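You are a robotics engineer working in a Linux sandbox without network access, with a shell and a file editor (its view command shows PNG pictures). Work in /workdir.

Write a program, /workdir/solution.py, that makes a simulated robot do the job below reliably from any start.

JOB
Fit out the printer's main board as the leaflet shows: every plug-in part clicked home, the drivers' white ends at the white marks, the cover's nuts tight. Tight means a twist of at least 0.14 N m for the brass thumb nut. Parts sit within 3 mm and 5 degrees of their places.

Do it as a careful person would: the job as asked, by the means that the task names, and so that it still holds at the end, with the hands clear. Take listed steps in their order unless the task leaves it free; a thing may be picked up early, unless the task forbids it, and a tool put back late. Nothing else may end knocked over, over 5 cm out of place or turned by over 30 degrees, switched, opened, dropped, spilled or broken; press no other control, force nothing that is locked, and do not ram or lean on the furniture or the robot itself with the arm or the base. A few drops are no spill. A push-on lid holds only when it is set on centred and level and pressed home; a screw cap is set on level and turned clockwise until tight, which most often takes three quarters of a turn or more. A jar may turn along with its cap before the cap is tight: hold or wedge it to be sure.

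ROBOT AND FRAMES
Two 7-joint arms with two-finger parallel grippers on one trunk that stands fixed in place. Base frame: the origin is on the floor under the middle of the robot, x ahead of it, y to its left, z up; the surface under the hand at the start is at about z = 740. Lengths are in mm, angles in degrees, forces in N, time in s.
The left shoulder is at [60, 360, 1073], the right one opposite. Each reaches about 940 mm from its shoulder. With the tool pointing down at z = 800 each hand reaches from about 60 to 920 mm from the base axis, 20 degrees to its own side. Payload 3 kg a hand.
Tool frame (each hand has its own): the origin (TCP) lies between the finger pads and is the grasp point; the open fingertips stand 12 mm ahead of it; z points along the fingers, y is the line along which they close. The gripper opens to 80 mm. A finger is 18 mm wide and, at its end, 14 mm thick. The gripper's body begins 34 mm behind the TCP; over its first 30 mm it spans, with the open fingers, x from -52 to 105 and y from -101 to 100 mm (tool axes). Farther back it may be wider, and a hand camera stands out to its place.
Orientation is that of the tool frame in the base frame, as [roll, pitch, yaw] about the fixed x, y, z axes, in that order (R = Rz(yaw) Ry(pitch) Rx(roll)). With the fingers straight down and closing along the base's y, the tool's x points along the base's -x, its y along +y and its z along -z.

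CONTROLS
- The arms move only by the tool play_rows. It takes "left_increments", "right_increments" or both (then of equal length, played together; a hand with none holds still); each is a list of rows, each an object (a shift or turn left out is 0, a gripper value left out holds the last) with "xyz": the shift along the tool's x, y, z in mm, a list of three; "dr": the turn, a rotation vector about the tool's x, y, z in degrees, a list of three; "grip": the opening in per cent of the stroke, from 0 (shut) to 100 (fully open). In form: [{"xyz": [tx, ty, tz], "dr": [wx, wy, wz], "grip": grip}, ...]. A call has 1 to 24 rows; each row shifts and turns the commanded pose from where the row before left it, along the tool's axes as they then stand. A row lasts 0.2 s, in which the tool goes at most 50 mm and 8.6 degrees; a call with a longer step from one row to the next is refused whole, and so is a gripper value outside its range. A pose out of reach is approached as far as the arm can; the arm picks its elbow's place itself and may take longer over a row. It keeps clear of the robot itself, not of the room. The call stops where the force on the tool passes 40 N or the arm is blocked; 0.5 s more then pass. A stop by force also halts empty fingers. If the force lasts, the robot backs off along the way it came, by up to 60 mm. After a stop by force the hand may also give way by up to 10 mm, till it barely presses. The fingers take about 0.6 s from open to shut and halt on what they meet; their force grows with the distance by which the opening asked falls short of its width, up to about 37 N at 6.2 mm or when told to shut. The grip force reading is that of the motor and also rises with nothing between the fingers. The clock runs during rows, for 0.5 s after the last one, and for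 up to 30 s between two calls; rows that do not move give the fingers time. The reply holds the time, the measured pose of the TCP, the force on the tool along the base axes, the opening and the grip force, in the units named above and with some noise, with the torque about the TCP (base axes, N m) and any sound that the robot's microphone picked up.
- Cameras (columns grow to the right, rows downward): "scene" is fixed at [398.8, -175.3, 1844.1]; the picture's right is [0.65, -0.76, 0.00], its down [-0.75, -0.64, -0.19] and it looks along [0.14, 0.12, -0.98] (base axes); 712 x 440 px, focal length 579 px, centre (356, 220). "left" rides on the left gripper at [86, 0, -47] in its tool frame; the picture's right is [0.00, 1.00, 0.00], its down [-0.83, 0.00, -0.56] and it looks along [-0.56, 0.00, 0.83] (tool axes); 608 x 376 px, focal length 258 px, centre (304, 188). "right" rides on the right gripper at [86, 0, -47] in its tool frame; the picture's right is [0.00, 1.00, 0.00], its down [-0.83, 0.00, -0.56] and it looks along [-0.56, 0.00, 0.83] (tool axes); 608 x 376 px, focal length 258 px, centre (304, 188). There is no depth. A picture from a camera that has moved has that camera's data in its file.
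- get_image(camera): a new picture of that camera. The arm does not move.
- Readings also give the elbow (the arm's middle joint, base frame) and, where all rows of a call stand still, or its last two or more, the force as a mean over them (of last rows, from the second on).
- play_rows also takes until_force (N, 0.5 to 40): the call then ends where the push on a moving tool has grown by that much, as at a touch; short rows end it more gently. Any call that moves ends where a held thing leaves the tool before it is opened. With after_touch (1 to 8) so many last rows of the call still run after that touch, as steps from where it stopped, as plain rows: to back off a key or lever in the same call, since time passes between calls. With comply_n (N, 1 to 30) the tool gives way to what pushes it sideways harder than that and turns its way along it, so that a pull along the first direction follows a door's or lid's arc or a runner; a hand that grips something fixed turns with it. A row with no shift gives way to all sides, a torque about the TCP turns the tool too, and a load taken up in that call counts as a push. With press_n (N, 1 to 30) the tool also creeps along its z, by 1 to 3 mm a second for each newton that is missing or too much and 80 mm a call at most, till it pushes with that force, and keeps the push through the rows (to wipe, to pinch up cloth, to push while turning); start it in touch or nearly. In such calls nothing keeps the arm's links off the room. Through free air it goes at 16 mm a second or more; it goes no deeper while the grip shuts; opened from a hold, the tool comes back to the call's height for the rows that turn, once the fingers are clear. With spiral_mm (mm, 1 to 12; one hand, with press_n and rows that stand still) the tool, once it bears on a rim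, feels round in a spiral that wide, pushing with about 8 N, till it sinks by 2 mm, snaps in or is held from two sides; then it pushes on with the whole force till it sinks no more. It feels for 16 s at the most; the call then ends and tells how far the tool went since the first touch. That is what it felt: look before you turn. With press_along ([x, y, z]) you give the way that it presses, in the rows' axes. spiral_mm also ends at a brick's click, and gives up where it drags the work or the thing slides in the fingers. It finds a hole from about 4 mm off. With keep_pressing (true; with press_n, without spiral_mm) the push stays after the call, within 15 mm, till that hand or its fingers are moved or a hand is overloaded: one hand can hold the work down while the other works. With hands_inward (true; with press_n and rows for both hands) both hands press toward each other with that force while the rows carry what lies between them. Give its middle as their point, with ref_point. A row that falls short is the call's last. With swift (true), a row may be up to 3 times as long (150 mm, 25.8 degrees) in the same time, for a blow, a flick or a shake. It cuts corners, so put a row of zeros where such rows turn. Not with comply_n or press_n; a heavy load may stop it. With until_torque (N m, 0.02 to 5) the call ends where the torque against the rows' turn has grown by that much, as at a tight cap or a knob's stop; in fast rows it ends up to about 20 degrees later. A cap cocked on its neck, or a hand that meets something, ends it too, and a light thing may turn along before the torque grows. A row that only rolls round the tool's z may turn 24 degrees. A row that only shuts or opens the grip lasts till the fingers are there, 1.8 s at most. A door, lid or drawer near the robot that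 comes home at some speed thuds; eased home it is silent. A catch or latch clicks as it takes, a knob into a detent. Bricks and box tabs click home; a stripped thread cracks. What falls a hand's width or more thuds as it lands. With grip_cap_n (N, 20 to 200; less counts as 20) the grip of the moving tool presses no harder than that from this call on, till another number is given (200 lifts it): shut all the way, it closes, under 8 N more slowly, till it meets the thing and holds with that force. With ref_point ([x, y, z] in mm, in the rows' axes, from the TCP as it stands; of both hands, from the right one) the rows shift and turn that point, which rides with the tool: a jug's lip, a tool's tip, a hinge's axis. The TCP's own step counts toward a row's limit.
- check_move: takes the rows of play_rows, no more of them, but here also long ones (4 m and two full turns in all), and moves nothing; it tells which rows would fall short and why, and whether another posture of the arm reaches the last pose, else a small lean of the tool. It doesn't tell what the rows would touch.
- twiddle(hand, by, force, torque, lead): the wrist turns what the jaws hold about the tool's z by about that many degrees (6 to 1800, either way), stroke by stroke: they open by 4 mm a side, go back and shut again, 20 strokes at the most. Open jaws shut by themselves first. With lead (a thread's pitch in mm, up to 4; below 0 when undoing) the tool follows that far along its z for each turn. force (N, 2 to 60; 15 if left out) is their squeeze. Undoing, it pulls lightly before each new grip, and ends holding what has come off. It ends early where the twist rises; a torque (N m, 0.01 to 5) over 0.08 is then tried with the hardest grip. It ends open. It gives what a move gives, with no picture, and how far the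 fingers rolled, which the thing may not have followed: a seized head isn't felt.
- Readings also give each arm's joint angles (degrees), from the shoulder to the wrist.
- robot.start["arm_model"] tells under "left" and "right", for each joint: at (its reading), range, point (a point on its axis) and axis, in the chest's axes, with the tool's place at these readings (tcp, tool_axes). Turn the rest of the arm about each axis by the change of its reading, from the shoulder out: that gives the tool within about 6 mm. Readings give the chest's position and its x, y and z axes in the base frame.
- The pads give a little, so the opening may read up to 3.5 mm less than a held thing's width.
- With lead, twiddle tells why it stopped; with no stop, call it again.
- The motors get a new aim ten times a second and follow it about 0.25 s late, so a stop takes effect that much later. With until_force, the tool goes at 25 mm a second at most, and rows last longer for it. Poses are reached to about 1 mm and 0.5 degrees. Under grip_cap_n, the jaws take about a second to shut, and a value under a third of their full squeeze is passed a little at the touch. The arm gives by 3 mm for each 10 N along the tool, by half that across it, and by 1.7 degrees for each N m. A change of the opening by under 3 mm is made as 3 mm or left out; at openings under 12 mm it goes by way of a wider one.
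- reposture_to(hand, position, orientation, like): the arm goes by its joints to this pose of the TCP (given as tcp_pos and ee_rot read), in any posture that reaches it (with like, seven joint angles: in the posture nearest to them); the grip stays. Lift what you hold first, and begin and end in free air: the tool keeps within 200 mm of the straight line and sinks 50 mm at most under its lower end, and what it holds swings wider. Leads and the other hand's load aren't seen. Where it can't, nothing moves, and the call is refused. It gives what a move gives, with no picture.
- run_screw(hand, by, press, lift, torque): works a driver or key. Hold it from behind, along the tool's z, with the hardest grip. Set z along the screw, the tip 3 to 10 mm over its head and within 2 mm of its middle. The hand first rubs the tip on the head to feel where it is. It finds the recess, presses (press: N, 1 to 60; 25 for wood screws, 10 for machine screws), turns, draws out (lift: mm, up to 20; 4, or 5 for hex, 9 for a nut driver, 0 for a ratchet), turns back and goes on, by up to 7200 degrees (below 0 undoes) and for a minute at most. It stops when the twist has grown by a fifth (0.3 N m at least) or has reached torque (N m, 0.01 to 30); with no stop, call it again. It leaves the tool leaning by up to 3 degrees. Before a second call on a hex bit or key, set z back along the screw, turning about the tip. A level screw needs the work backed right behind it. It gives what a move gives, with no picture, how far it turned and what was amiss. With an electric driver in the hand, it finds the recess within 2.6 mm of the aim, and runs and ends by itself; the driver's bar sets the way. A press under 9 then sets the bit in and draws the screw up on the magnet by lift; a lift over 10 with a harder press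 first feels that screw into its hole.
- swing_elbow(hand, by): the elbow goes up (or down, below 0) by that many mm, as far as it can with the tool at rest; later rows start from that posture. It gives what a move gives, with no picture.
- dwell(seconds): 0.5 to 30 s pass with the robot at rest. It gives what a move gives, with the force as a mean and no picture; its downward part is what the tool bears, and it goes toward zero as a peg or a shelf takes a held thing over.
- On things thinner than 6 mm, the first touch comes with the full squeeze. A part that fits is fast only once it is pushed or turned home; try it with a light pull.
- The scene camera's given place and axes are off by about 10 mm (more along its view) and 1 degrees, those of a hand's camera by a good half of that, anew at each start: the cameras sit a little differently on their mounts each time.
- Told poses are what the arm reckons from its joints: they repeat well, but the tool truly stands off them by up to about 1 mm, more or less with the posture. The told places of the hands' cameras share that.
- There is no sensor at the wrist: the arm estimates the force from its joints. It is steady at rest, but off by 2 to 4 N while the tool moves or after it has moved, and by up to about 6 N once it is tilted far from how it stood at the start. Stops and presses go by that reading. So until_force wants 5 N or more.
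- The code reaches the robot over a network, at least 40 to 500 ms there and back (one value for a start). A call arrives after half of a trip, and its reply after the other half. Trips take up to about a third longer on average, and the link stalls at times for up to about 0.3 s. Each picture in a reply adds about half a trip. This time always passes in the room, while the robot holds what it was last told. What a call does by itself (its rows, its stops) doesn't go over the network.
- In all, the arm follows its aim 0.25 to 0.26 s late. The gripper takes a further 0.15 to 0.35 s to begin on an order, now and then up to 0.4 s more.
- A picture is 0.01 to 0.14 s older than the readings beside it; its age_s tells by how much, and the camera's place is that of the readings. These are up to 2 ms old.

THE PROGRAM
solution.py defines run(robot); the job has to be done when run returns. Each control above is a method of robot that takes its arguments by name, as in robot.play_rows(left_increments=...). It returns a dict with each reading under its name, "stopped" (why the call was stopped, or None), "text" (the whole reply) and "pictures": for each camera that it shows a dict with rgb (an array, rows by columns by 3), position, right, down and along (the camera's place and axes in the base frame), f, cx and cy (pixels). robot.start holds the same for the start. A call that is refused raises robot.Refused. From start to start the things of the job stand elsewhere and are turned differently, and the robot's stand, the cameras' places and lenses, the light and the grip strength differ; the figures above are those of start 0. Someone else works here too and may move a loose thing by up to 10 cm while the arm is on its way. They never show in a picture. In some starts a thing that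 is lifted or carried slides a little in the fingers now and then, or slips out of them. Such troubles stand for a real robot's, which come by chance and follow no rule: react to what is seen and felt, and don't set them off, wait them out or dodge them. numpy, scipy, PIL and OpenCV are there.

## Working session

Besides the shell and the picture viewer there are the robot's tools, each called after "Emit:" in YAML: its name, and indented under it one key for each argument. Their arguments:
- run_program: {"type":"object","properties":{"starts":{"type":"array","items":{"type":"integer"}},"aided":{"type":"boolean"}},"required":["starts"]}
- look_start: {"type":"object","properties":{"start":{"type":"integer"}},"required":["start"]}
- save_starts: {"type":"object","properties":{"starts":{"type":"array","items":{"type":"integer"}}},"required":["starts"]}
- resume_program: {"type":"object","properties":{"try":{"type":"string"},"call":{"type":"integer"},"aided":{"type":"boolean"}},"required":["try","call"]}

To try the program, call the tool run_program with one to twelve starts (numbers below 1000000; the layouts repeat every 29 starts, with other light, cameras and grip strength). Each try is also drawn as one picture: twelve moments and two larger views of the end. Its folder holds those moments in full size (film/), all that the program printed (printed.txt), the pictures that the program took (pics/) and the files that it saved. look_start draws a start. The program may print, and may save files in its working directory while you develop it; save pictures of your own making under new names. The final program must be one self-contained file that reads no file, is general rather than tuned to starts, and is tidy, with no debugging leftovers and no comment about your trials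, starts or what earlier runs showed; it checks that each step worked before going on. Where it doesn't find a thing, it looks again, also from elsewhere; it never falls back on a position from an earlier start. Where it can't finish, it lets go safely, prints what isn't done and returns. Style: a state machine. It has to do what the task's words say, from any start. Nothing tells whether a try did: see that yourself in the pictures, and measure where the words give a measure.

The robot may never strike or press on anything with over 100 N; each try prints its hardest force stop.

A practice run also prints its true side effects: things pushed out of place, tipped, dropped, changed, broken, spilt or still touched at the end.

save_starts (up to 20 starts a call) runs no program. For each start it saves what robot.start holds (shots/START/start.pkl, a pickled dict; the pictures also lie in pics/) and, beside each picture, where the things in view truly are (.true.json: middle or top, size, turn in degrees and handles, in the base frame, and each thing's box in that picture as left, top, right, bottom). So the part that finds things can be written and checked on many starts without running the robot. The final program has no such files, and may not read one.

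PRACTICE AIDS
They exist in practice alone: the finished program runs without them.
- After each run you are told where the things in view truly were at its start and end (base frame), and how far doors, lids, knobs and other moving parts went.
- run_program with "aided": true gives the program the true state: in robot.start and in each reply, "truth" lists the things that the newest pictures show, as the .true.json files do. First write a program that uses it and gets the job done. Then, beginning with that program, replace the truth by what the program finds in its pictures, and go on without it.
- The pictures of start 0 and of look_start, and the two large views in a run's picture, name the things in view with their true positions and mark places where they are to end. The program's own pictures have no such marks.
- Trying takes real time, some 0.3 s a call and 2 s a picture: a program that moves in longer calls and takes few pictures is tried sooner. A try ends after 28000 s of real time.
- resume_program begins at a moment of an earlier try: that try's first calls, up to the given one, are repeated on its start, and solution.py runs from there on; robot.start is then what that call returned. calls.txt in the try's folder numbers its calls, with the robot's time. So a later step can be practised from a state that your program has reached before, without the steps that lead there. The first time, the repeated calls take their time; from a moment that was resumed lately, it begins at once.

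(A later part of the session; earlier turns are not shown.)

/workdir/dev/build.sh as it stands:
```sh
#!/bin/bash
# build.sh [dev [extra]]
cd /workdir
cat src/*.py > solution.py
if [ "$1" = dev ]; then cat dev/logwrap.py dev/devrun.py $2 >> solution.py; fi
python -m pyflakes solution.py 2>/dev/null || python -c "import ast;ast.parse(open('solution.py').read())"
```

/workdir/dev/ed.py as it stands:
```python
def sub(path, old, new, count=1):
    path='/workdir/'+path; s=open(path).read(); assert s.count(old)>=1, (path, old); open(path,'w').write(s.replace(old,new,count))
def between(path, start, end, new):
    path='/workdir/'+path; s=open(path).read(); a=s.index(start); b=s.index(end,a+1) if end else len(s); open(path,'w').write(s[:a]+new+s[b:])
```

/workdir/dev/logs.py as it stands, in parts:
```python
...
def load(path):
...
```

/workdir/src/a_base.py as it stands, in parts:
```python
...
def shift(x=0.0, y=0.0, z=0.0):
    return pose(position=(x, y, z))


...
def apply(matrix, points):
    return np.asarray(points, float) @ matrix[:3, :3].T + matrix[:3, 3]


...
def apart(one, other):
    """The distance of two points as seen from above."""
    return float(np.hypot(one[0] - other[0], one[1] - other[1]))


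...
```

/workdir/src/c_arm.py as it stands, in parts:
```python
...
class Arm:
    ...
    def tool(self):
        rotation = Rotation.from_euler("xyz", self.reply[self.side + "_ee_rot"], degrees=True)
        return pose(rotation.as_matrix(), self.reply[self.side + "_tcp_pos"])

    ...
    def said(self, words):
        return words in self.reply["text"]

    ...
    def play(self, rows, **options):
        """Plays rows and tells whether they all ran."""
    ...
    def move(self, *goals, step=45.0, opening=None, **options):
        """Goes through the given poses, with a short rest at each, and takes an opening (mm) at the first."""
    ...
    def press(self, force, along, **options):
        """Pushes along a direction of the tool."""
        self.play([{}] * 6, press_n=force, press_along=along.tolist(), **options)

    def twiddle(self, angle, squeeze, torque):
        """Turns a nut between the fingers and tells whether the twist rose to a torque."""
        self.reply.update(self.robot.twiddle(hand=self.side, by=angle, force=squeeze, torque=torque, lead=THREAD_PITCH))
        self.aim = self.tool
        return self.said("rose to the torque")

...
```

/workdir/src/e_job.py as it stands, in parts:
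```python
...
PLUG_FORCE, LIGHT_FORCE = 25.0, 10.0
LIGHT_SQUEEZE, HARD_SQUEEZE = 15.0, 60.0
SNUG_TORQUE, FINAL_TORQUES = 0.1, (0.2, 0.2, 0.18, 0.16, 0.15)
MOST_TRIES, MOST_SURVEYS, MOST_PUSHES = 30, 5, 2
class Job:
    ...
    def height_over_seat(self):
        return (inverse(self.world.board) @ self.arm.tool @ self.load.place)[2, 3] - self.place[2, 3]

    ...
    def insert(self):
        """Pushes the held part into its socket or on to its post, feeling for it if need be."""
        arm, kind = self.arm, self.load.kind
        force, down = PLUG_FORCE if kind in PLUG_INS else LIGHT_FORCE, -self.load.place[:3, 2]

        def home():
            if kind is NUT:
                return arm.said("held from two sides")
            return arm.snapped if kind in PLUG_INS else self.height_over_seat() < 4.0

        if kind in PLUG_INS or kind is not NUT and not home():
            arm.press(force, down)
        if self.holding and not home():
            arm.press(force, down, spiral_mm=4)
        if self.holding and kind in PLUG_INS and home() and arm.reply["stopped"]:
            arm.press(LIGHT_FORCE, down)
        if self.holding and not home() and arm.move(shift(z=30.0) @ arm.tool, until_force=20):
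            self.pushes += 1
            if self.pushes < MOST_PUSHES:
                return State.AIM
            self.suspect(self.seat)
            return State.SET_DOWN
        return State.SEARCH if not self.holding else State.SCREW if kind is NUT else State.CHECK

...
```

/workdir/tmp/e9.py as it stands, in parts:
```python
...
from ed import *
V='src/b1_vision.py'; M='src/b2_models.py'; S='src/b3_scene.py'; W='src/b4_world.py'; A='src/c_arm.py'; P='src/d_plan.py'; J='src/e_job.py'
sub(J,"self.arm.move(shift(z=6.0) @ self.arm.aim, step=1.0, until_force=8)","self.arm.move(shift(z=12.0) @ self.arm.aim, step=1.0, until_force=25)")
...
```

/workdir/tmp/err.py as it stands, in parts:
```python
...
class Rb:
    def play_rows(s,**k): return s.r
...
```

```bash
cd /workdir && export OMP_NUM_THREADS=1 OPENBLAS_NUM_THREADS=1; python - <<'EOF'
import sys; sys.path.insert(0,'dev')
from ed import *
sub('src/e_job.py','SNUG_TORQUE, FINAL_TORQUES = 0.1, (0.2, 0.2, 0.18, 0.16, 0.15)','''# A nut is run down till it is snug. The final torques are tried in turn, since a weak grip slips before the higher ones.
SNUG_TORQUE, FINAL_TORQUES = 0.1, (0.25, 0.25, 0.2, 0.18, 0.16, 0.15)''')
EOF
cat > tmp/q8.py <<'EOF'
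import sys,glob,pickle,numpy as np,collections
np.set_printoptions(suppress=True,linewidth=200,precision=1)
for d in sorted(sum([glob.glob(f'/workdir/runs/{r}_start*') for r in sys.argv[1:]],[])):
    f=open(d+'/log.pkl','rb'); state=None
    while True:
        try: e=pickle.load(f)
        except Exception: break
        if e['call']=='note':
            state=e['state']; cur=e; continue
        r=e['reply']
        if e['call']=='play_rows' and state=='insert' and cur['load'][0]=='nut' and 'spiral_mm' in e['args']:
            s=cur['arm']; seat=(cur['board']@cur['place'])[:3,3]; hz=cur['load'][1][2,3]
            h=lambda r: np.array(r[s+'_tcp_pos'])-seat-[0,0,hz]
            if 'two sides' not in r['text'] or r['t']-prev['t']>5: print(d.split('/')[-1],e['n'],s,h(prev),h(r),round(r['t']-prev['t'],1),[l for l in r['text'].split('\n') if 'stopped' in l or 'went' in l])
        if e['call']!='get_image': prev=r
EOF
python tmp/q8.py 023 024 026 031
```

```text
023_start10 512 left [ 0.1 -0.3  5.2] [ 0.3 -0.4  5.2] 5.6 ['the left tool went since the first touch: [0.2, -0.1, -0.1]', 'stopped in row 6 (left hand): it sank and bears again, or is held from two sides; the commanded pose is now the measured one']
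023_start10 546 right [-0.2  0.2  4.9] [-0.2  0.2  4.4] 14.5 ['the right tool went since the first touch: [0.0, 0.0, -0.5]', 'stopped in row 6 (right hand): it sank and bears again, or is held from two sides; the commanded pose is now the measured one']
023_start10 576 left [-0.6 -0.3  5.3] [-0.6 -0.3  5. ] 13.5 ['the left tool went since the first touch: [0.0, 0.0, -0.3]', 'stopped in row 6 (left hand): it sank and bears again, or is held from two sides; the commanded pose is now the measured one']
023_start11 589 right [ 0.7 -1.5  5.3] [ 0.7 -1.5  5.3] 8.8 ['the right tool went since the first touch: [0.0, 0.0, 0.0]', 'stopped in row 6 (right hand): it sank and bears again, or is held from two sides; the commanded pose is now the measured one']
023_start11 618 right [0.  0.3 4.8] [0.  0.3 4.6] 5.8 ['the right tool went since the first touch: [-0.1, 0.0, -0.2]', 'stopped in row 6 (right hand): it sank and bears again, or is held from two sides; the commanded pose is now the measured one']
023_start11 649 right [-0.   0.1  4.7] [-0.   0.1  4.3] 5.5 ['the right tool went since the first touch: [0.0, 0.0, -0.3]', 'stopped in row 6 (right hand): it sank and bears again, or is held from two sides; the commanded pose is now the measured one']
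023_start12 492 left [-0.4  0.1  4.8] [-0.3  0.1  4.4] 12.0 ['the left tool went since the first touch: [0.0, 0.0, -0.4]', 'stopped in row 6 (left hand): it sank and bears again, or is held from two sides; the commanded pose is now the measured one']
023_start12 549 left [-0.3  0.2  5. ] [-0.3  0.1  4.5] 9.3 ['the left tool went since the first touch: [-0.1, -0.1, -0.5]', 'stopped in row 6 (left hand): it sank and bears again, or is held from two sides; the commanded pose is now the measured one']
023_start12 580 left [-0.5 -0.2  5.5] [-0.5 -0.1  5.3] 8.0 ['the left tool went since the first touch: [0.0, 0.1, -0.1]', 'stopped in row 6 (left hand): it sank and bears again, or is held from two sides; the commanded pose is now the measured one']
023_start13 494 left [-0.3 -0.6  4.7] [-0.4 -0.6  4.4] 6.0 ['the left tool went since the first touch: [-0.1, 0.0, -0.2]', 'stopped in row 6 (left hand): it sank and bears again, or is held from two sides; the commanded pose is now the measured one']
023_start13 523 left [ 0.  -0.1  4.9] [ 1.2 -0.5  2.2] 12.8 ['the left tool went since the first touch: [1.4, -0.4, -2.7]', 'stopped in row 6 (left hand): it sank and bears again, or is held from two sides; the commanded pose is now the measured one']
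023_start13 563 left [0.1 0.4 4.9] [0.1 0.4 4.6] 5.3 ['the left tool went since the first touch: [0.0, 0.0, -0.3]', 'stopped in row 6 (left hand): it sank and bears again, or is held from two sides; the commanded pose is now the measured one']
023_start13 598 left [ 0.1 -0.4  4.8] [ 0.1 -0.5  4.3] 5.2 ['the left tool went since the first touch: [0.0, -0.1, -0.5]', 'stopped in row 6 (left hand): it sank and bears again, or is held from two sides; the commanded pose is now the measured one']
023_start4 518 left [-0.1  0.3  4.8] [-0.2  0.3  4.3] 17.4 ['the left tool went since the first touch: [0.0, 0.0, -0.5]']
023_start4 552 left [ 0.  -0.2  5. ] [-0.1 -0.2  5. ] 7.2 ['the left tool went since the first touch: [-0.1, 0.0, 0.0]', 'stopped in row 6 (left hand): it sank and bears again, or is held from two sides; the commanded pose is now the measured one']
023_start4 583 left [-0.2  0.2  5.6] [-0.2  0.2  5.5] 8.4 ['the left tool went since the first touch: [0.0, 0.0, -0.1]', 'stopped in row 6 (left hand): it sank and bears again, or is held from two sides; the commanded pose is now the measured one']
023_start5 510 left [-0.7  0.1  4.6] [-0.7  0.1  4.6] 5.9 ['the left tool went since the first touch: [0.0, 0.0, 0.0]', 'stopped in row 6 (left hand): it sank and bears again, or is held from two sides; the commanded pose is now the measured one']
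023_start5 540 left [-0.5  0.   4.8] [-0.4  0.   4.7] 5.2 ['the left tool went since the first touch: [0.0, 0.0, -0.1]', 'stopped in row 6 (left hand): it sank and bears again, or is held from two sides; the commanded pose is now the measured one']
023_start5 591 right [ 0.1 -0.2  4.7] [ 0.1 -0.2  4.4] 9.2 ['the right tool went since the first touch: [0.0, 0.0, -0.2]', 'stopped in row 6 (right hand): it sank and bears again, or is held from two sides; the commanded pose is now the measured one']
023_start5 660 right [-0.1 -0.1  4.5] [-0.1 -0.1  4.4] 6.3 ['the right tool went since the first touch: [-0.1, 0.0, 0.0]', 'stopped in row 6 (right hand): it sank and bears again, or is held from two sides; the commanded pose is now the measured one']
023_start7 577 left [-0.4  0.1  4.8] [-0.7  0.1  4.7] 6.6 ['the left tool went since the first touch: [-0.3, 0.1, -0.1]', 'stopped in row 6 (left hand): it sank and bears again, or is held from two sides; the commanded pose is now the measured one']
023_start7 607 left [-0.9 -0.3  5.1] [-0.9 -0.4  4.7] 12.5 ['the left tool went since the first touch: [0.0, 0.0, -0.4]', 'stopped in row 6 (left hand): it sank and bears again, or is held from two sides; the commanded pose is now the measured one']
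023_start7 686 right [-0.2 -0.4  5. ] [-0.2 -0.4  4.7] 9.7 ['the right tool went since the first touch: [0.0, 0.0, -0.3]', 'stopped in row 6 (right hand): it sank and bears again, or is held from two sides; the commanded pose is now the measured one']
023_start8 484 left [-0.1 -0.1  4.8] [ 0.2 -0.1  4.2] 17.5 ['the left tool went since the first touch: [0.0, 0.0, -0.6]']
023_start8 521 left [ 0.1 -0.5  4.7] [-0.  -0.5  4.7] 5.3 ['the left tool went since the first touch: [-0.1, 0.0, -0.1]', 'stopped in row 6 (left hand): it sank and bears again, or is held from two sides; the commanded pose is now the measured one']
023_start8 582 left [-0.1  0.1  4.8] [-0.1  0.1  4.8] 5.1 ['the left tool went since the first touch: [0.0, 0.0, 0.0]', 'stopped in row 6 (left hand): it sank and bears again, or is held from two sides; the commanded pose is now the measured one']
023_start9 471 left [-0.3 -0.6  5.3] [-0.3 -0.6  5.1] 5.5 ['the left tool went since the first touch: [0.0, 0.0, -0.2]', 'stopped in row 6 (left hand): it sank and bears again, or is held from two sides; the commanded pose is now the measured one']
023_start9 502 left [-0.4  0.3  4.6] [0.1 0.2 4.3] 5.5 ['the left tool went since the first touch: [0.4, -0.1, -0.4]', 'stopped in row 6 (left hand): it sank and bears again, or is held from two sides; the commanded pose is now the measured one']
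023_start9 528 left [ 0.5 -0.1  5.2] [ 0.5 -0.1  5. ] 6.1 ['the left tool went since the first touch: [0.0, 0.0, -0.2]', 'stopped in row 6 (left hand): it sank and bears again, or is held from two sides; the commanded pose is now the measured one']
023_start9 559 left [ 0.  -0.4  4.8] [ 0.5 -1.2  3.9] 6.8 ['the left tool went since the first touch: [0.5, -0.9, -1.1]', 'stopped in row 6 (left hand): it sank and bears again, or is held from two sides; the commanded pose is now the measured one']
024_start17 852 right [-0.3  0.2  5.4] [-0.4  0.1  4.6] 10.4 ['the right tool went since the first touch: [0.1, -0.2, -0.8]', 'stopped in row 6 (right hand): it sank and bears again, or is held from two sides; the commanded pose is now the measured one']
026_start14 693 left [-0.   0.2  5. ] [-0.1  0.2  5.1] 6.0 ['the left tool went since the first touch: [-0.1, 0.0, 0.1]', 'stopped in row 6 (left hand): it sank and bears again, or is held from two sides; the commanded pose is now the measured one']
026_start14 816 right [-0.1 -0.1  5.1] [-0.2 -0.1  5. ] 5.9 ['the right tool went since the first touch: [-0.1, 0.0, -0.1]', 'stopped in row 6 (right hand): it sank and bears again, or is held from two sides; the commanded pose is now the measured one']
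026_start15 1010 left [-0.4  0.1  3.2] [1.2 0.5 3. ] 17.3 ['the left tool went since the first touch: [1.5, 0.5, -0.2]']
026_start15 1016 left [ 0.1 -0.1  3.4] [-1.1 -0.3  3.1] 17.2 ['the left tool went since the first touch: [-1.1, -0.3, -0.1]']
026_start15 1047 right [-0.   0.7  2.8] [-0.   2.   2.6] 17.4 ['the right tool went since the first touch: [-0.2, 1.1, -0.1]']
026_start15 1054 right [-0.2 -0.4  2.8] [0.2 1.3 2.7] 17.3 ['the right tool went since the first touch: [0.2, 1.5, 0.0]']
026_start15 1079 right [ 0.2 -0.2  3.3] [0.7 1.8 3. ] 17.3 ['the right tool went since the first touch: [0.2, 1.8, -0.1]']
026_start15 1086 right [0.7 0.4 3.3] [1.5 1.4 2.7] 17.2 ['the right tool went since the first touch: [0.4, 1.0, -0.2]']
026_start15 1111 right [0.6 0.1 3.5] [0.6 1.2 3.2] 17.3 ['the right tool went since the first touch: [-0.3, 1.0, -0.1]']
026_start15 1117 right [0.8 0.4 3.5] [0.9 1.3 3.2] 17.3 ['the right tool went since the first touch: [0.0, 0.9, -0.1]']
026_start15 1144 right [0.3 0.3 3.3] [0.6 2.4 3.1] 17.3 ['the right tool went since the first touch: [0.0, 1.9, 0.0]']
026_start15 1152 right [ 0.4 -0.8  3.3] [1.5 0.8 3.2] 17.3 ['the right tool went since the first touch: [0.4, 1.3, 0.0]']
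026_start15 1176 right [ 1.1 -0.5  3.3] [2.2 0.7 3. ] 17.3 ['the right tool went since the first touch: [0.9, 1.0, 0.0]']
026_start15 1184 right [0.3 0.5 3.3] [0.8 1.2 3.3] 17.3 ['the right tool went since the first touch: [0.2, 0.7, 0.0]']
026_start19 1015 right [0.1 0.  4.2] [ 0.1 -0.1  3.9] 5.9 ['the right tool went since the first touch: [0.0, -0.1, -0.3]', 'stopped in row 6 (right hand): it sank and bears again, or is held from two sides; the commanded pose is now the measured one']
026_start19 1170 left [-0.4 -0.3  5. ] [-0.4 -0.2  3.9] 9.5 ['the left tool went since the first touch: [0.1, 0.0, -0.7]', 'stopped in row 6 (left hand): it sank and bears again, or is held from two sides; the commanded pose is now the measured one']
026_start19 1349 right [-0.2  0.5  5.3] [-0.4  0.3  3.6] 17.5 ['the right tool went since the first touch: [-0.1, 0.0, -1.5]']
026_start19 1391 right [ 0.5 -0.3  4.7] [-0.2 -0.1  4.1] 6.6 ['the right tool went since the first touch: [-0.8, -0.1, -0.6]', 'stopped in row 6 (right hand): it sank and bears again, or is held from two sides; the commanded pose is now the measured one']
031_start20 665 left [-0.5 -0.5  4.7] [ 0.4 -0.6  3.8] 5.4 ['the left tool went since the first touch: [0.7, -0.2, -0.7]', 'stopped in row 6 (left hand): it sank and bears again, or is held from two sides; the commanded pose is now the measured one']
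031_start20 696 left [0.2 0.  4.7] [0.2 0.  4.2] 5.1 ['the left tool went since the first touch: [0.0, 0.0, -0.4]', 'stopped in row 6 (left hand): it sank and bears again, or is held from two sides; the commanded pose is now the measured one']
031_start21 495 right [-0.2 -0.5  4.8] [-0.2 -0.5  4.4] 17.3 ['the right tool went since the first touch: [-0.1, 0.0, -0.4]']
031_start21 501 right [ 0.2 -0.7  4.9] [ 0.1 -0.7  4.9] 5.8 ['the right tool went since the first touch: [0.0, 0.0, 0.0]', 'stopped in row 6 (right hand): it sank and bears again, or is held from two sides; the commanded pose is now the measured one']
031_start21 560 left [0.3 0.1 4.8] [0.3 0.1 4.7] 5.8 ['the left tool went since the first touch: [0.0, 0.0, 0.0]', 'stopped in row 6 (left hand): it sank and bears again, or is held from two sides; the commanded pose is now the measured one']
031_start22 514 left [-0.3 -0.1  4.6] [-0.3 -0.1  4.5] 6.0 ['the left tool went since the first touch: [0.0, 0.0, 0.0]', 'stopped in row 6 (left hand): it sank and bears again, or is held from two sides; the commanded pose is now the measured one']
031_start22 598 right [-0.3 -0.2  4.8] [-0.3 -0.1  4.5] 6.5 ['the right tool went since the first touch: [0.0, 0.0, -0.2]', 'stopped in row 6 (right hand): it sank and bears again, or is held from two sides; the commanded pose is now the measured one']
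031_start22 630 left [-0.2  0.1  5.6] [-0.2  0.1  5.5] 5.4 ['the left tool went since the first touch: [0.0, 0.0, -0.1]', 'stopped in row 6 (left hand): it sank and bears again, or is held from two sides; the commanded pose is now the measured one']
031_start24 556 left [0.2 0.2 4.8] [0.3 0.2 4.7] 5.5 ['the left tool went since the first touch: [0.1, 0.0, -0.1]', 'stopped in row 6 (left hand): it sank and bears again, or is held from two sides; the commanded pose is now the measured one']
031_start24 584 left [-0.  -0.2  5.2] [-0.  -0.3  4.8] 11.5 ['the left tool went since the first touch: [-0.1, 0.0, -0.3]', 'stopped in row 6 (left hand): it sank and bears again, or is held from two sides; the commanded pose is now the measured one']
031_start24 649 right [-0.4  0.6  4.8] [-0.5  0.6  4.8] 6.4 ['the right tool went since the first touch: [-0.1, 0.0, 0.0]', 'stopped in row 6 (right hand): it sank and bears again, or is held from two sides; the commanded pose is now the measured one']
031_start25 499 left [0.  0.3 4.8] [0.  0.3 4.4] 8.2 ['the left tool went since the first touch: [0.0, 0.0, -0.3]', 'stopped in row 6 (left hand): it sank and bears again, or is held from two sides; the commanded pose is now the measured one']
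031_start25 532 left [0.4 0.1 5.2] [0.4 0.1 5.1] 5.5 ['the left tool went since the first touch: [0.0, 0.0, -0.1]', 'stopped in row 6 (left hand): it sank and bears again, or is held from two sides; the commanded pose is now the measured one']
031_start25 655 right [ 0.2 -0.4  4.8] [ 0.1 -0.4  4.7] 6.4 ['the right tool went since the first touch: [-0.1, 0.0, -0.1]', 'stopped in row 6 (right hand): it sank and bears again, or is held from two sides; the commanded pose is now the measured one']
031_start26 513 left [-0.1 -0.3  5.1] [-0.2 -0.2  5. ] 5.1 ['the left tool went since the first touch: [0.0, 0.1, -0.1]', 'stopped in row 6 (left hand): it sank and bears again, or is held from two sides; the commanded pose is now the measured one']
031_start26 545 left [-0.3  0.2  5. ] [ 0.2 -0.5  3.9] 6.2 ['the left tool went since the first touch: [0.5, -0.8, -1.1]', 'stopped in row 6 (left hand): it sank and bears again, or is held from two sides; the commanded pose is now the measured one']
031_start27 501 left [-0.1 -0.1  5. ] [ 0.1 -0.1  4.7] 5.6 ['the left tool went since the first touch: [0.2, -0.1, -0.2]', 'stopped in row 6 (left hand): it sank and bears again, or is held from two sides; the commanded pose is now the measured one']
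031_start27 575 right [-0.2  0.2  4.9] [-0.3  0.2  4.7] 6.0 ['the right tool went since the first touch: [-0.1, 0.0, -0.2]', 'stopped in row 6 (right hand): it sank and bears again, or is held from two sides; the commanded pose is now the measured one']
031_start28 501 left [ 0.4 -0.6  5.4] [ 1.  -0.6  4.9] 5.4 ['the left tool went since the first touch: [0.7, -0.2, -0.4]', 'stopped in row 6 (left hand): it sank and bears again, or is held from two sides; the commanded pose is now the measured one']
031_start28 533 left [0.9 0.6 7.2] [-0.7 -0.   4.5] 6.9 ['the left tool went since the first touch: [-1.7, -0.7, -2.6]', 'stopped in row 6 (left hand): it sank and bears again, or is held from two sides; the commanded pose is now the measured one']
031_start28 569 right [-0.3 -0.3  5.2] [-0.3 -0.3  5. ] 7.3 ['the right tool went since the first touch: [-0.1, 0.0, -0.2]', 'stopped in row 6 (right hand): it sank and bears again, or is held from two sides; the commanded pose is now the measured one']
031_start28 621 right [-0.3  0.3  4.5] [-0.2  0.4  4.3] 5.8 ['the right tool went since the first touch: [0.1, 0.0, -0.2]', 'stopped in row 6 (right hand): it sank and bears again, or is held from two sides; the commanded pose is now the measured one']
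031_start29 561 left [-0.2 -0.1  4.5] [0.2 0.1 3.8] 9.2 ['the left tool went since the first touch: [0.4, 0.4, -0.8]', 'stopped in row 6 (left hand): it sank and bears again, or is held from two sides; the commanded pose is now the measured one']
031_start29 638 right [ 0.  -0.   5.2] [ 0.  -0.1  5.1] 5.8 ['the right tool went since the first touch: [-0.1, -0.1, -0.1]', 'stopped in row 6 (right hand): it sank and bears again, or is held from two sides; the commanded pose is now the measured one']
031_start30 678 left [-0.6  0.8  5.4] [-0.6  0.8  5.4] 16.2 ['the left tool went since the first touch: [0.0, 0.0, 0.0]', 'stopped in row 6 (left hand): it sank and bears again, or is held from two sides; the commanded pose is now the measured one']
031_start30 741 right [ 0.1 -0.8  5. ] [ 0.1 -0.8  4.9] 17.2 ['the right tool went since the first touch: [0.0, -0.1, -0.1]']
031_start30 765 right [-0.6 -0.4  4.7] [-0.6 -0.5  3.9] 17.2 ['the right tool went since the first touch: [0.0, 0.0, -0.6]']
031_start30 773 right [-0.1 -0.4  4.6] [-0.1 -0.5  4.5] 5.5 ['the right tool went since the first touch: [0.0, 0.0, -0.1]', 'stopped in row 6 (right hand): it sank and bears again, or is held from two sides; the commanded pose is now the measured one']
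031_start31 576 left [-0.5  0.9  5. ] [-0.5  0.9  4.9] 5.4 ['the left tool went since the first touch: [0.0, 0.0, -0.1]', 'stopped in row 6 (left hand): it sank and bears again, or is held from two sides; the commanded pose is now the measured one']
031_start31 607 left [ 0.1 -0.3  5.3] [ 0.1 -0.3  4.9] 14.2 ['the left tool went since the first touch: [0.0, 0.0, -0.4]', 'stopped in row 6 (left hand): it sank and bears again, or is held from two sides; the commanded pose is now the measured one']
031_start31 643 right [-0.3 -0.6  4.7] [-0.3 -0.7  4.2] 17.3 ['the right tool went since the first touch: [0.0, -0.1, -0.5]']
031_start31 684 right [-0. -1.  5.] [-0.  -1.   4.7] 11.0 ['the right tool went since the first touch: [0.0, 0.0, -0.3]', 'stopped in row 6 (right hand): it sank and bears again, or is held from two sides; the commanded pose is now the measured one']
```

```bash
cd /workdir && export OMP_NUM_THREADS=1 OPENBLAS_NUM_THREADS=1; python dev/calls.py 031_start30 740 744 | cut -c1-200; python dev/calls.py 031_start31 642 645 | cut -c1-200;  python dev/calls.py 031_start21 494 497 | cut -c1-200
```

```text
740 r 2 [ 0.   0.  12.8]  {'until_force': 7} t 1816.2 [681.2, -195.6, 821.3] [180.0, 0.6, 119.9] F [0.2, -3.0, -4.8] g 17.9  stopped in row 1 (right hand): the force on the tool changed by as much as 
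-- insert
741 r 6 [0 0 0]  {'press_n': 10.0, 'spiral_mm': 4} t 1833.4 [681.2, -195.6, 821.2] [179.9, 0.0, 121.6] F [7.5, 0.8, 4.0] g 17.9  the right tool went since the first touch: [0.0, -0.1, -0.1]
742 r 2 [  0.    0.1 -30. ]  {'until_force': 20} t 1835.4 [677.8, -197.0, 846.4] [-179.4, -0.1, 121.6] F [2.0, 0.2, -1.1] g 17.9  
-- aim
743 r 6 [0.3 3.7 9.3]   t 1837.2 [681.0, -194.6, 837.3] [180.0, 0.0, 120.2] F [0.7, 0.2, -1.4] g 17.9  
744 pic right
-- set_down
642 r 2 [ 0.   0.  12.8]  {'until_force': 7} t 1690.8 [680.1, -195.4, 818.8] [-180.0, -0.1, 119.4] F [0.4, -0.4, 0.0] g 18.0  stopped in row 1 (right hand): the force on the tool changed by as much as
-- insert
643 r 6 [0 0 0]  {'press_n': 10.0, 'spiral_mm': 4} t 1708.1 [680.1, -195.5, 818.3] [180.0, -0.1, 120.9] F [-1.3, 15.2, 8.6] g 18.0  the right tool went since the first touch: [0.0, -0.1, -0.5]
644 r 2 [  0.1   0.  -30. ]  {'until_force': 20} t 1710.2 [680.0, -203.7, 843.3] [-179.5, 0.1, 120.5] F [0.6, 0.2, -2.7] g 18.0  
-- aim
645 r 6 [7.4 4.  8.3]   t 1712.3 [680.2, -195.2, 835.0] [180.0, -0.1, 120.0] F [0.8, 0.4, -0.2] g 18.0  
494 r 2 [-0.   0.  12.8]  {'until_force': 7} t 893.5 [679.9, -194.3, 820.0] [179.8, 0.2, 120.0] F [-1.1, 1.5, -0.5] g 18.3  stopped in row 1 (right hand): the force on the tool changed by as much as w
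-- insert
495 r 6 [0 0 0]  {'press_n': 10.0, 'spiral_mm': 4} t 910.8 [679.9, -194.3, 819.6] [179.9, 0.6, 120.7] F [4.3, 7.4, 6.5] g 18.3  the right tool went since the first touch: [-0.1, 0.0, -0.4]
496 r 2 [ -0.3   0.1 -30. ]  {'until_force': 20} t 912.9 [677.2, -197.5, 844.5] [-179.8, 0.5, 121.0] F [0.1, -0.7, -1.4] g 18.3  
-- aim
497 r 6 [1.2 4.  8.5]   t 914.8 [680.1, -194.3, 836.2] [180.0, 0.0, 120.0] F [0.8, 2.2, 0.1] g 18.3  
```

```bash
cd /workdir && cat > solution.py <<'EOF'
import numpy as np
def run(robot):
    def show(tag, r):
        extra = [l[:150] for l in r['text'].split('\n') if not l.startswith(('left_','right_','chest','t:','stops so','left joints'))]
        print(tag, r['left_tcp_pos'], r['left_ee_rot'], r['left_wrist_force'], extra, flush=True)
    r = robot.dwell(seconds=0.5); show('start', r)
    for opt in (dict(comply_n=3), dict(until_force=5), dict(press_n=8, spiral_mm=1)):
        r = robot.play_rows(left_increments=[{'grip': 0}], grip_cap_n=200); show('grip', r)
        r = robot.play_rows(left_increments=[{'xyz': [0, 2.0, 0]}, {'xyz': [0, 2.0, 0]}, {}]); show('shift', r)
        r = robot.play_rows(left_increments=[{}] * 5, **opt); show(str(opt), r)
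        r = robot.play_rows(left_increments=[{'grip': 45}]); show('open', r)
        d = np.array([680.7, 56.8, 816.3]) - r['left_tcp_pos']
        from scipy.spatial.transform import Rotation as R
        r = robot.play_rows(left_increments=[{'xyz': R.from_euler('xyz', r['left_ee_rot'], degrees=True).inv().apply(d).tolist()}, {}]); show('back', r)
EOF
```

```text
(no output)
```

Emit:
resume_program:
  try: "031_start26"
  call: 456
  aided: true

```text
start 26: the program ran to its end; ended at 1001 s after 16 calls; force stops 0; side effects: none; picture: runs/037_start26/film.png
truly, at the start (base frame, mm): spacer sleeve middle [594.0, 133.0, 760.0], turned 164.0 degrees; spacer sleeve middle [842.0, 298.0, 760.0], turned 22.0 degrees; spacer sleeve middle [801.0, -72.0, 760.0], turned -161.0 degrees; spacer sleeve middle [727.0, 347.0, 760.0], turned -5.0 degrees; fan cover middle [618.0, -269.0, 752.0], turned 136.0 degrees; motor driver middle [558.0, 310.0, 751.0], turned 48.0 degrees; motor driver middle [450.0, 237.0, 751.0], turned 18.0 degrees; motor driver middle [537.0, 88.0, 751.0], turned -66.0 degrees; motor driver middle [454.0, 119.0, 751.0], turned -88.0 degrees; motor driver middle [498.0, 3.0, 751.0], turned -159.0 degrees; terminal block middle [453.0, -32.0, 751.0], turned -107.0 degrees; terminal block middle [357.0, -141.0, 751.0], turned 104.0 degrees; red fuse middle [509.0, 251.0, 743.0], turned -165.0 degrees; blue fuse middle [454.0, 173.0, 743.0], turned -88.0 degrees; yellow relay middle [760.0, 5.0, 753.0], turned -23.0 degrees; brass thumb nut middle [670.0, 414.0, 748.0], turned -139.0 degrees
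truly, at the end (base frame, mm): spacer sleeve middle [680.0, 55.0, 776.0], turned -159.0 degrees; spacer sleeve middle [580.0, -94.0, 776.0], turned -47.0 degrees; spacer sleeve middle [680.0, -95.0, 776.0], turned 147.0 degrees; spacer sleeve middle [580.0, 55.0, 776.0], turned 170.0 degrees; fan cover middle [630.0, -20.0, 808.0], turned 90.0 degrees; motor driver middle [650.0, -20.0, 767.0], turned -89.0 degrees; motor driver middle [650.0, 36.0, 767.0], turned -90.0 degrees; motor driver middle [650.0, -48.0, 767.0], turned -90.0 degrees; motor driver middle [650.0, -76.0, 767.0], turned -90.0 degrees; terminal block middle [602.0, 32.0, 768.0], turned -90.0 degrees; red fuse middle [602.0, -23.0, 765.0], turned -90.0 degrees; blue fuse middle [602.0, -42.0, 765.0], turned -90.0 degrees; yellow relay middle [602.0, -70.0, 769.0], turned -90.0 degrees; brass thumb nut middle [670.0, 414.0, 748.0], turned -139.0 degrees; brass thumb nut middle [680.0, 55.0, 809.0], turned 167.0 degrees; brass thumb nut middle [738.0, 77.0, 748.0], turned -122.0 degrees
start [680.6, 56.9, 816.2] [179.9, -0.1, 64.4] [-0.2, 1.0, -1.4] []
grip [680.6, 56.7, 816.1] [-179.8, 0.2, 64.4] [0.0, -0.7, -2.0] []
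shift [680.7, 56.6, 816.1] [-179.4, 0.2, 64.4] [-12.6, 5.3, 1.7] []
{'comply_n': 3} [680.6, 56.7, 816.1] [-179.7, 0.2, 64.4] [-0.7, 2.7, -2.1] []
open [681.1, 56.3, 817.6] [179.9, -0.2, 64.4] [0.5, 1.0, -2.4] []
back [680.8, 56.5, 816.1] [180.0, -0.2, 64.4] [1.3, 1.0, -2.3] []
grip [680.7, 56.6, 816.1] [180.0, -0.2, 64.4] [0.2, 1.1, -2.3] []
shift [680.8, 56.6, 816.0] [-179.7, 0.1, 64.4] [-12.2, 8.9, 2.3] []
{'until_force': 5} [680.8, 56.6, 816.0] [-179.6, 0.1, 64.4] [-12.0, 8.9, 2.5] []
open [680.7, 56.6, 816.1] [-179.6, 0.1, 64.4] [1.7, 1.2, -2.3] []
back [684.3, 54.9, 816.1] [-179.6, 0.1, 64.4] [1.3, 0.5, -1.4] []
grip [680.8, 57.0, 815.1] [-179.7, 0.1, 64.4] [-9.3, 4.8, 1.0] []
shift [680.8, 57.0, 815.0] [-179.3, 0.1, 64.4] [-21.5, 10.9, 4.8] []
{'press_n': 8, 'spiral_mm': 1} [680.6, 57.1, 814.6] [179.6, 0.1, 65.4] [1.5, 0.8, -2.3] ['the left tool went since the first touch: [-0.2, 0.1, -0.4]', 'stopped in row 5 (left hand): it sank and bears again, or is held from two sides; the commanded pose is now the measured one']
open [680.7, 57.1, 814.6] [179.6, 0.1, 65.4] [1.7, 1.3, -2.3] []
back [680.5, 57.0, 816.0] [179.6, 0.1, 65.4] [2.2, 1.1, -1.5] []
```

```bash
cd /workdir && export OMP_NUM_THREADS=1 OPENBLAS_NUM_THREADS=1; python - <<'EOF'
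import sys; sys.path.insert(0,'dev')
from ed import *
sub('src/c_arm.py','''    def twiddle(self, angle, squeeze, torque):''','''    def feel(self, force, along):
        """Pushes while feeling round in a spiral, and tells whether the held part is caught from the sides."""
        start = self.tool
        self.press(force, along, spiral_mm=4)
        if self.reply["stopped"]:
            return self.said("held from two sides")
        stayed = apart(start[:3, 3], self.tool[:3, 3]) < 0.5
        self.play([{}] * 5, comply_n=3)
        return stayed

    def twiddle(self, angle, squeeze, torque):''')
between('src/e_job.py','''        force, down = PLUG_FORCE if kind in PLUG_INS else LIGHT_FORCE''','''            self.pushes += 1''','''        force, down = PLUG_FORCE if kind in PLUG_INS else LIGHT_FORCE, -self.load.place[:3, 2]
        caught = False

        def home():
            return caught if kind is NUT else arm.snapped if kind in PLUG_INS else self.height_over_seat() < 4.0

        if kind in PLUG_INS or kind is not NUT and not home():
            arm.press(force, down)
        if self.holding and not home():
            caught = arm.feel(force, down)
        if self.holding and kind in PLUG_INS and home() and arm.reply["stopped"]:
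            arm.press(LIGHT_FORCE, down)
        if self.holding and not home() and arm.move(shift(z=30.0) @ arm.tool, until_force=20):
''')
EOF
sed -n '/def insert/,/def screw/p' src/e_job.py; cat dev/ed.py; (time python dev/tlook.py '*' easy 2>&1 | tail -8)
```

```text
    def insert(self):
        """Pushes the held part into its socket or on to its post, feeling for it if need be."""
        arm, kind = self.arm, self.load.kind
        force, down = PLUG_FORCE if kind in PLUG_INS else LIGHT_FORCE, -self.load.place[:3, 2]
        caught = False

        def home():
            return caught if kind is NUT else arm.snapped if kind in PLUG_INS else self.height_over_seat() < 4.0

        if kind in PLUG_INS or kind is not NUT and not home():
            arm.press(force, down)
        if self.holding and not home():
            caught = arm.feel(force, down)
        if self.holding and kind in PLUG_INS and home() and arm.reply["stopped"]:
            arm.press(LIGHT_FORCE, down)
        if self.holding and not home() and arm.move(shift(z=30.0) @ arm.tool, until_force=20):
            self.pushes += 1
            if self.pushes < MOST_PUSHES:
                return State.AIM
            self.suspect(self.seat)
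            return State.SET_DOWN
        return State.SEARCH if not self.holding else State.SCREW if kind is NUT else State.CHECK

    def screw(self):
def sub(path, old, new, count=1):
    path='/workdir/'+path; s=open(path).read(); assert s.count(old)>=1, (path, old); open(path,'w').write(s.replace(old,new,count))
def between(path, start, end, new):
    path='/workdir/'+path; s=open(path).read(); a=s.index(start); b=s.index(end,a+1) if end else len(s); open(path,'w').write(s[:a]+new+s[b:])
Traceback (most recent call last):
  File "/workdir/dev/tlook.py", line 34, in <module>
    if c['state']!='look' or len(c['views'])<2: continue
       ~^^^^^^^^^
KeyError: 'state'
real	0m8.570s
user	0m1.443s
sys	0m2.801s
```

```bash
cd /workdir && cat dev/tlook.py; ls cases | sed 's/_.*//' | sort | uniq -c; ls cases | grep -v '^0' | head
```

```text
"""tlook.py PATTERN [hard|all|names...]: reruns the close looks offline"""
import sys; sys.path.insert(0,'/workdir/dev')
from cases import *
from multiprocessing import Pool
def err(p,truth):
    T=[t for t in truth if NAMES[t['name']] is p.kind]
    if not T: return 99,99,None
    t=min(T,key=lambda t:np.linalg.norm(t['centre']-bbox_centre(p))); a=abs(tilt(p)-t['tilt'])
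    if p.kind is SLEEVE: a=min(a,abs(180-tilt(p)-t['tilt']))
    if p.kind.period and t['tilt']<20: a=max(a,abs(wrap((yaw_true(p)-t['yaw'])*360/p.kind.period))*p.kind.period/360)
    return np.linalg.norm(t['centre']-bbox_centre(p)),a,t
def one(c):
    t0=time.process_time(); w=world_c(c); views=[unpack(d) for d in c['views']]; e=Part(KINDS[c['expected'][0]],c['expected'][1])
    w.take_in(views,e.centre); p=w.find_again(e,views); msg=[]; bad=False
    fitted=[apply(w.board@s.place,s.kind.middle) for st,l in zip(STEPS,w.steps) for s in st if not any(s is o for o in l)]
    T=[t for t in c['truth'] if not any(apart(t['centre'],f)<4 and abs(t['centre'][2]-f[2])<9 for f in fitted)]
    near=[t for t in T if apart(t['centre'],e.centre)<100 and all(v.clear[v.cells(np.array(t['centre']))] for v in views) and (t['name']!='fan cover' or e.kind is COVER)]
    for t in near:
        if not any(q.kind.colour==NAMES[t['name']].colour and apart(bbox_centre(q),t['centre'])<9 for q in w.parts): msg.append('MISSED %s %s t%d'%(t['name'],t['centre'],t['tilt'])); bad=True
    for q in w.parts:
        if q.score and not (q.kind is NUT and q.share>.55) and not any(apart(bbox_centre(q),t['centre'])<14 for t in T): msg.append('FALSE %s %s s%.2f'%(q.kind.name,q.centre.round(),q.share)); bad=True
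    im=None
    if p:
        d,a,t=err(p,T); msg.insert(0,'%s d%.1f a%.0f t%s s%.2f f%.2f'%(p.kind.name,d,a,t and t['tilt'],p.share,p.fit)); bad|=d>2 or a>6
        v=views[0]; px=v.pixels(p.centre).astype(int); h=110 if p.kind is COVER else 45
        im=overlay(v,[(p.kind.shape,p.place)],2,[px[0]-h,px[1]-h,px[0]+h,px[1]+h]).resize((180,180))
    return c['name'],bad,time.process_time()-t0,msg,im
def hard(c):
    e=c['expected'][1][:3,3]
    return c['after']=='search' or any(apart(t['centre'],e)<35 and (t['tilt']>5 and 'fuse' not in t['name'] and 'sleeve' not in t['name'] or t['foot_top_z'][0]>750) for t in c['truth'])
if __name__=='__main__':
    mode=sys.argv[2:]; C=[];seen=set()
    for c in load_cases(sys.argv[1]):
        if c['state']!='look' or len(c['views'])<2: continue
        if mode==['hard'] or mode==['easy']:
            key=(c['name'].split(':')[0],c['expected'][0],tuple(np.round(c['expected'][1][:2,3]/12)))
            if hard(c)!=(mode==['hard']) or key in seen: continue
            seen.add(key)
        elif c['name'] not in mode: continue
        C.append(c)
    with Pool(2) as P: res=P.map(one,C,1)
    B=[r for r in res if r[1] or mode[0] not in('hard','easy')]
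    for n,bad,t,msg,im in B: print(n,'%.0fs'%t,'; '.join(msg)[:200])
    print(len(res),'cases',sum(r[1] for r in res),'bad; cpu mean %.1f max %.1f'%(np.mean([r[2] for r in res]),max(r[2] for r in res)))
    pickle.dump([r[:4] for r in res],open('/workdir/tmp/tlook.pkl','wb'))
    B=[r for r in B if r[4]][:28]
    if B: mont([r[4] for r in B],7,'/workdir/tmp/a.png',[r[0] for r in B])
     10 023
      6 024
      6 026
      1 inhand.pkl
inhand.pkl
```

```bash
cd /workdir && export OMP_NUM_THREADS=1 OPENBLAS_NUM_THREADS=1; (time python dev/tlook.py '0*' easy 2>&1 | tail -12); (time python dev/tlook.py '0*' hard 2>&1 | tail -22)
```

```text
Still running in the background as job /tmp/bash_jobs.1000/7f380f93839d (pid 8876).
```

```bash
cat /tmp/bash_jobs.1000/7f380f93839d/stdout | cut -c1-220
```

```text
026_start15:882 4s cover d99.0 a99 tNone s0.68 f0.76
026_start15:894 6s cover d99.0 a99 tNone s0.78 f0.72
026_start15:911 1s cover d99.0 a99 tNone s0.86 f0.80
026_start15:961 2s nut d171.8 a180 t180 s0.97 f0.79
026_start15:979 2s nut d46.0 a0 t180 s0.83 f0.72
026_start15:1029 4s nut d220.6 a0 t180 s0.89 f0.48
026_start19:194 1s relay d2.2 a0 t0 s0.99 f0.81
026_start19:920 3s nut d236.1 a0 t0 s0.99 f0.62
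026_start19:966 2s nut d126.1 a0 t0 s0.99 f0.78
026_start19:1106 2s nut d52.1 a0 t0 s0.99 f0.73
026_start19:1225 2s nut d99.0 a99 tNone s0.93 f0.71
428 cases 56 bad; cpu mean 3.0 max 15.6
024_start15:159 9s driver d2.4 a9 t93 s0.85 f0.47
024_start15:170 10s driver d2.3 a11 t93 s0.80 f0.54
024_start17:364 1s MISSED terminal block [552.0, -124.0, 748.0] t90
024_start17:886 2s nut d99.0 a99 tNone s0.94 f0.65
026_start14:680 2s nut d99.0 a99 tNone s0.97 f0.68
026_start14:719 2s nut d99.0 a99 tNone s0.97 f0.70
026_start14:733 2s nut d99.0 a99 tNone s0.98 f0.79
026_start15:794 1s FALSE sleeve [721.  82. 745.] s0.99
026_start15:873 4s cover d99.0 a99 tNone s0.67 f0.73
026_start19:211 2s relay d0.6 a0 t90 s0.94 f0.65; MISSED blue fuse [487.0, -161.0, 743.0] t90
026_start19:567 1s MISSED terminal block [602.0, -68.0, 769.0] t0
026_start19:979 2s nut d219.2 a3 t0 s0.96 f0.74
124 cases 12 bad; cpu mean 4.1 max 15.6
```

```bash
cd /workdir && dev/build.sh dev && wc -l solution.py
```

```text
2136 solution.py
```

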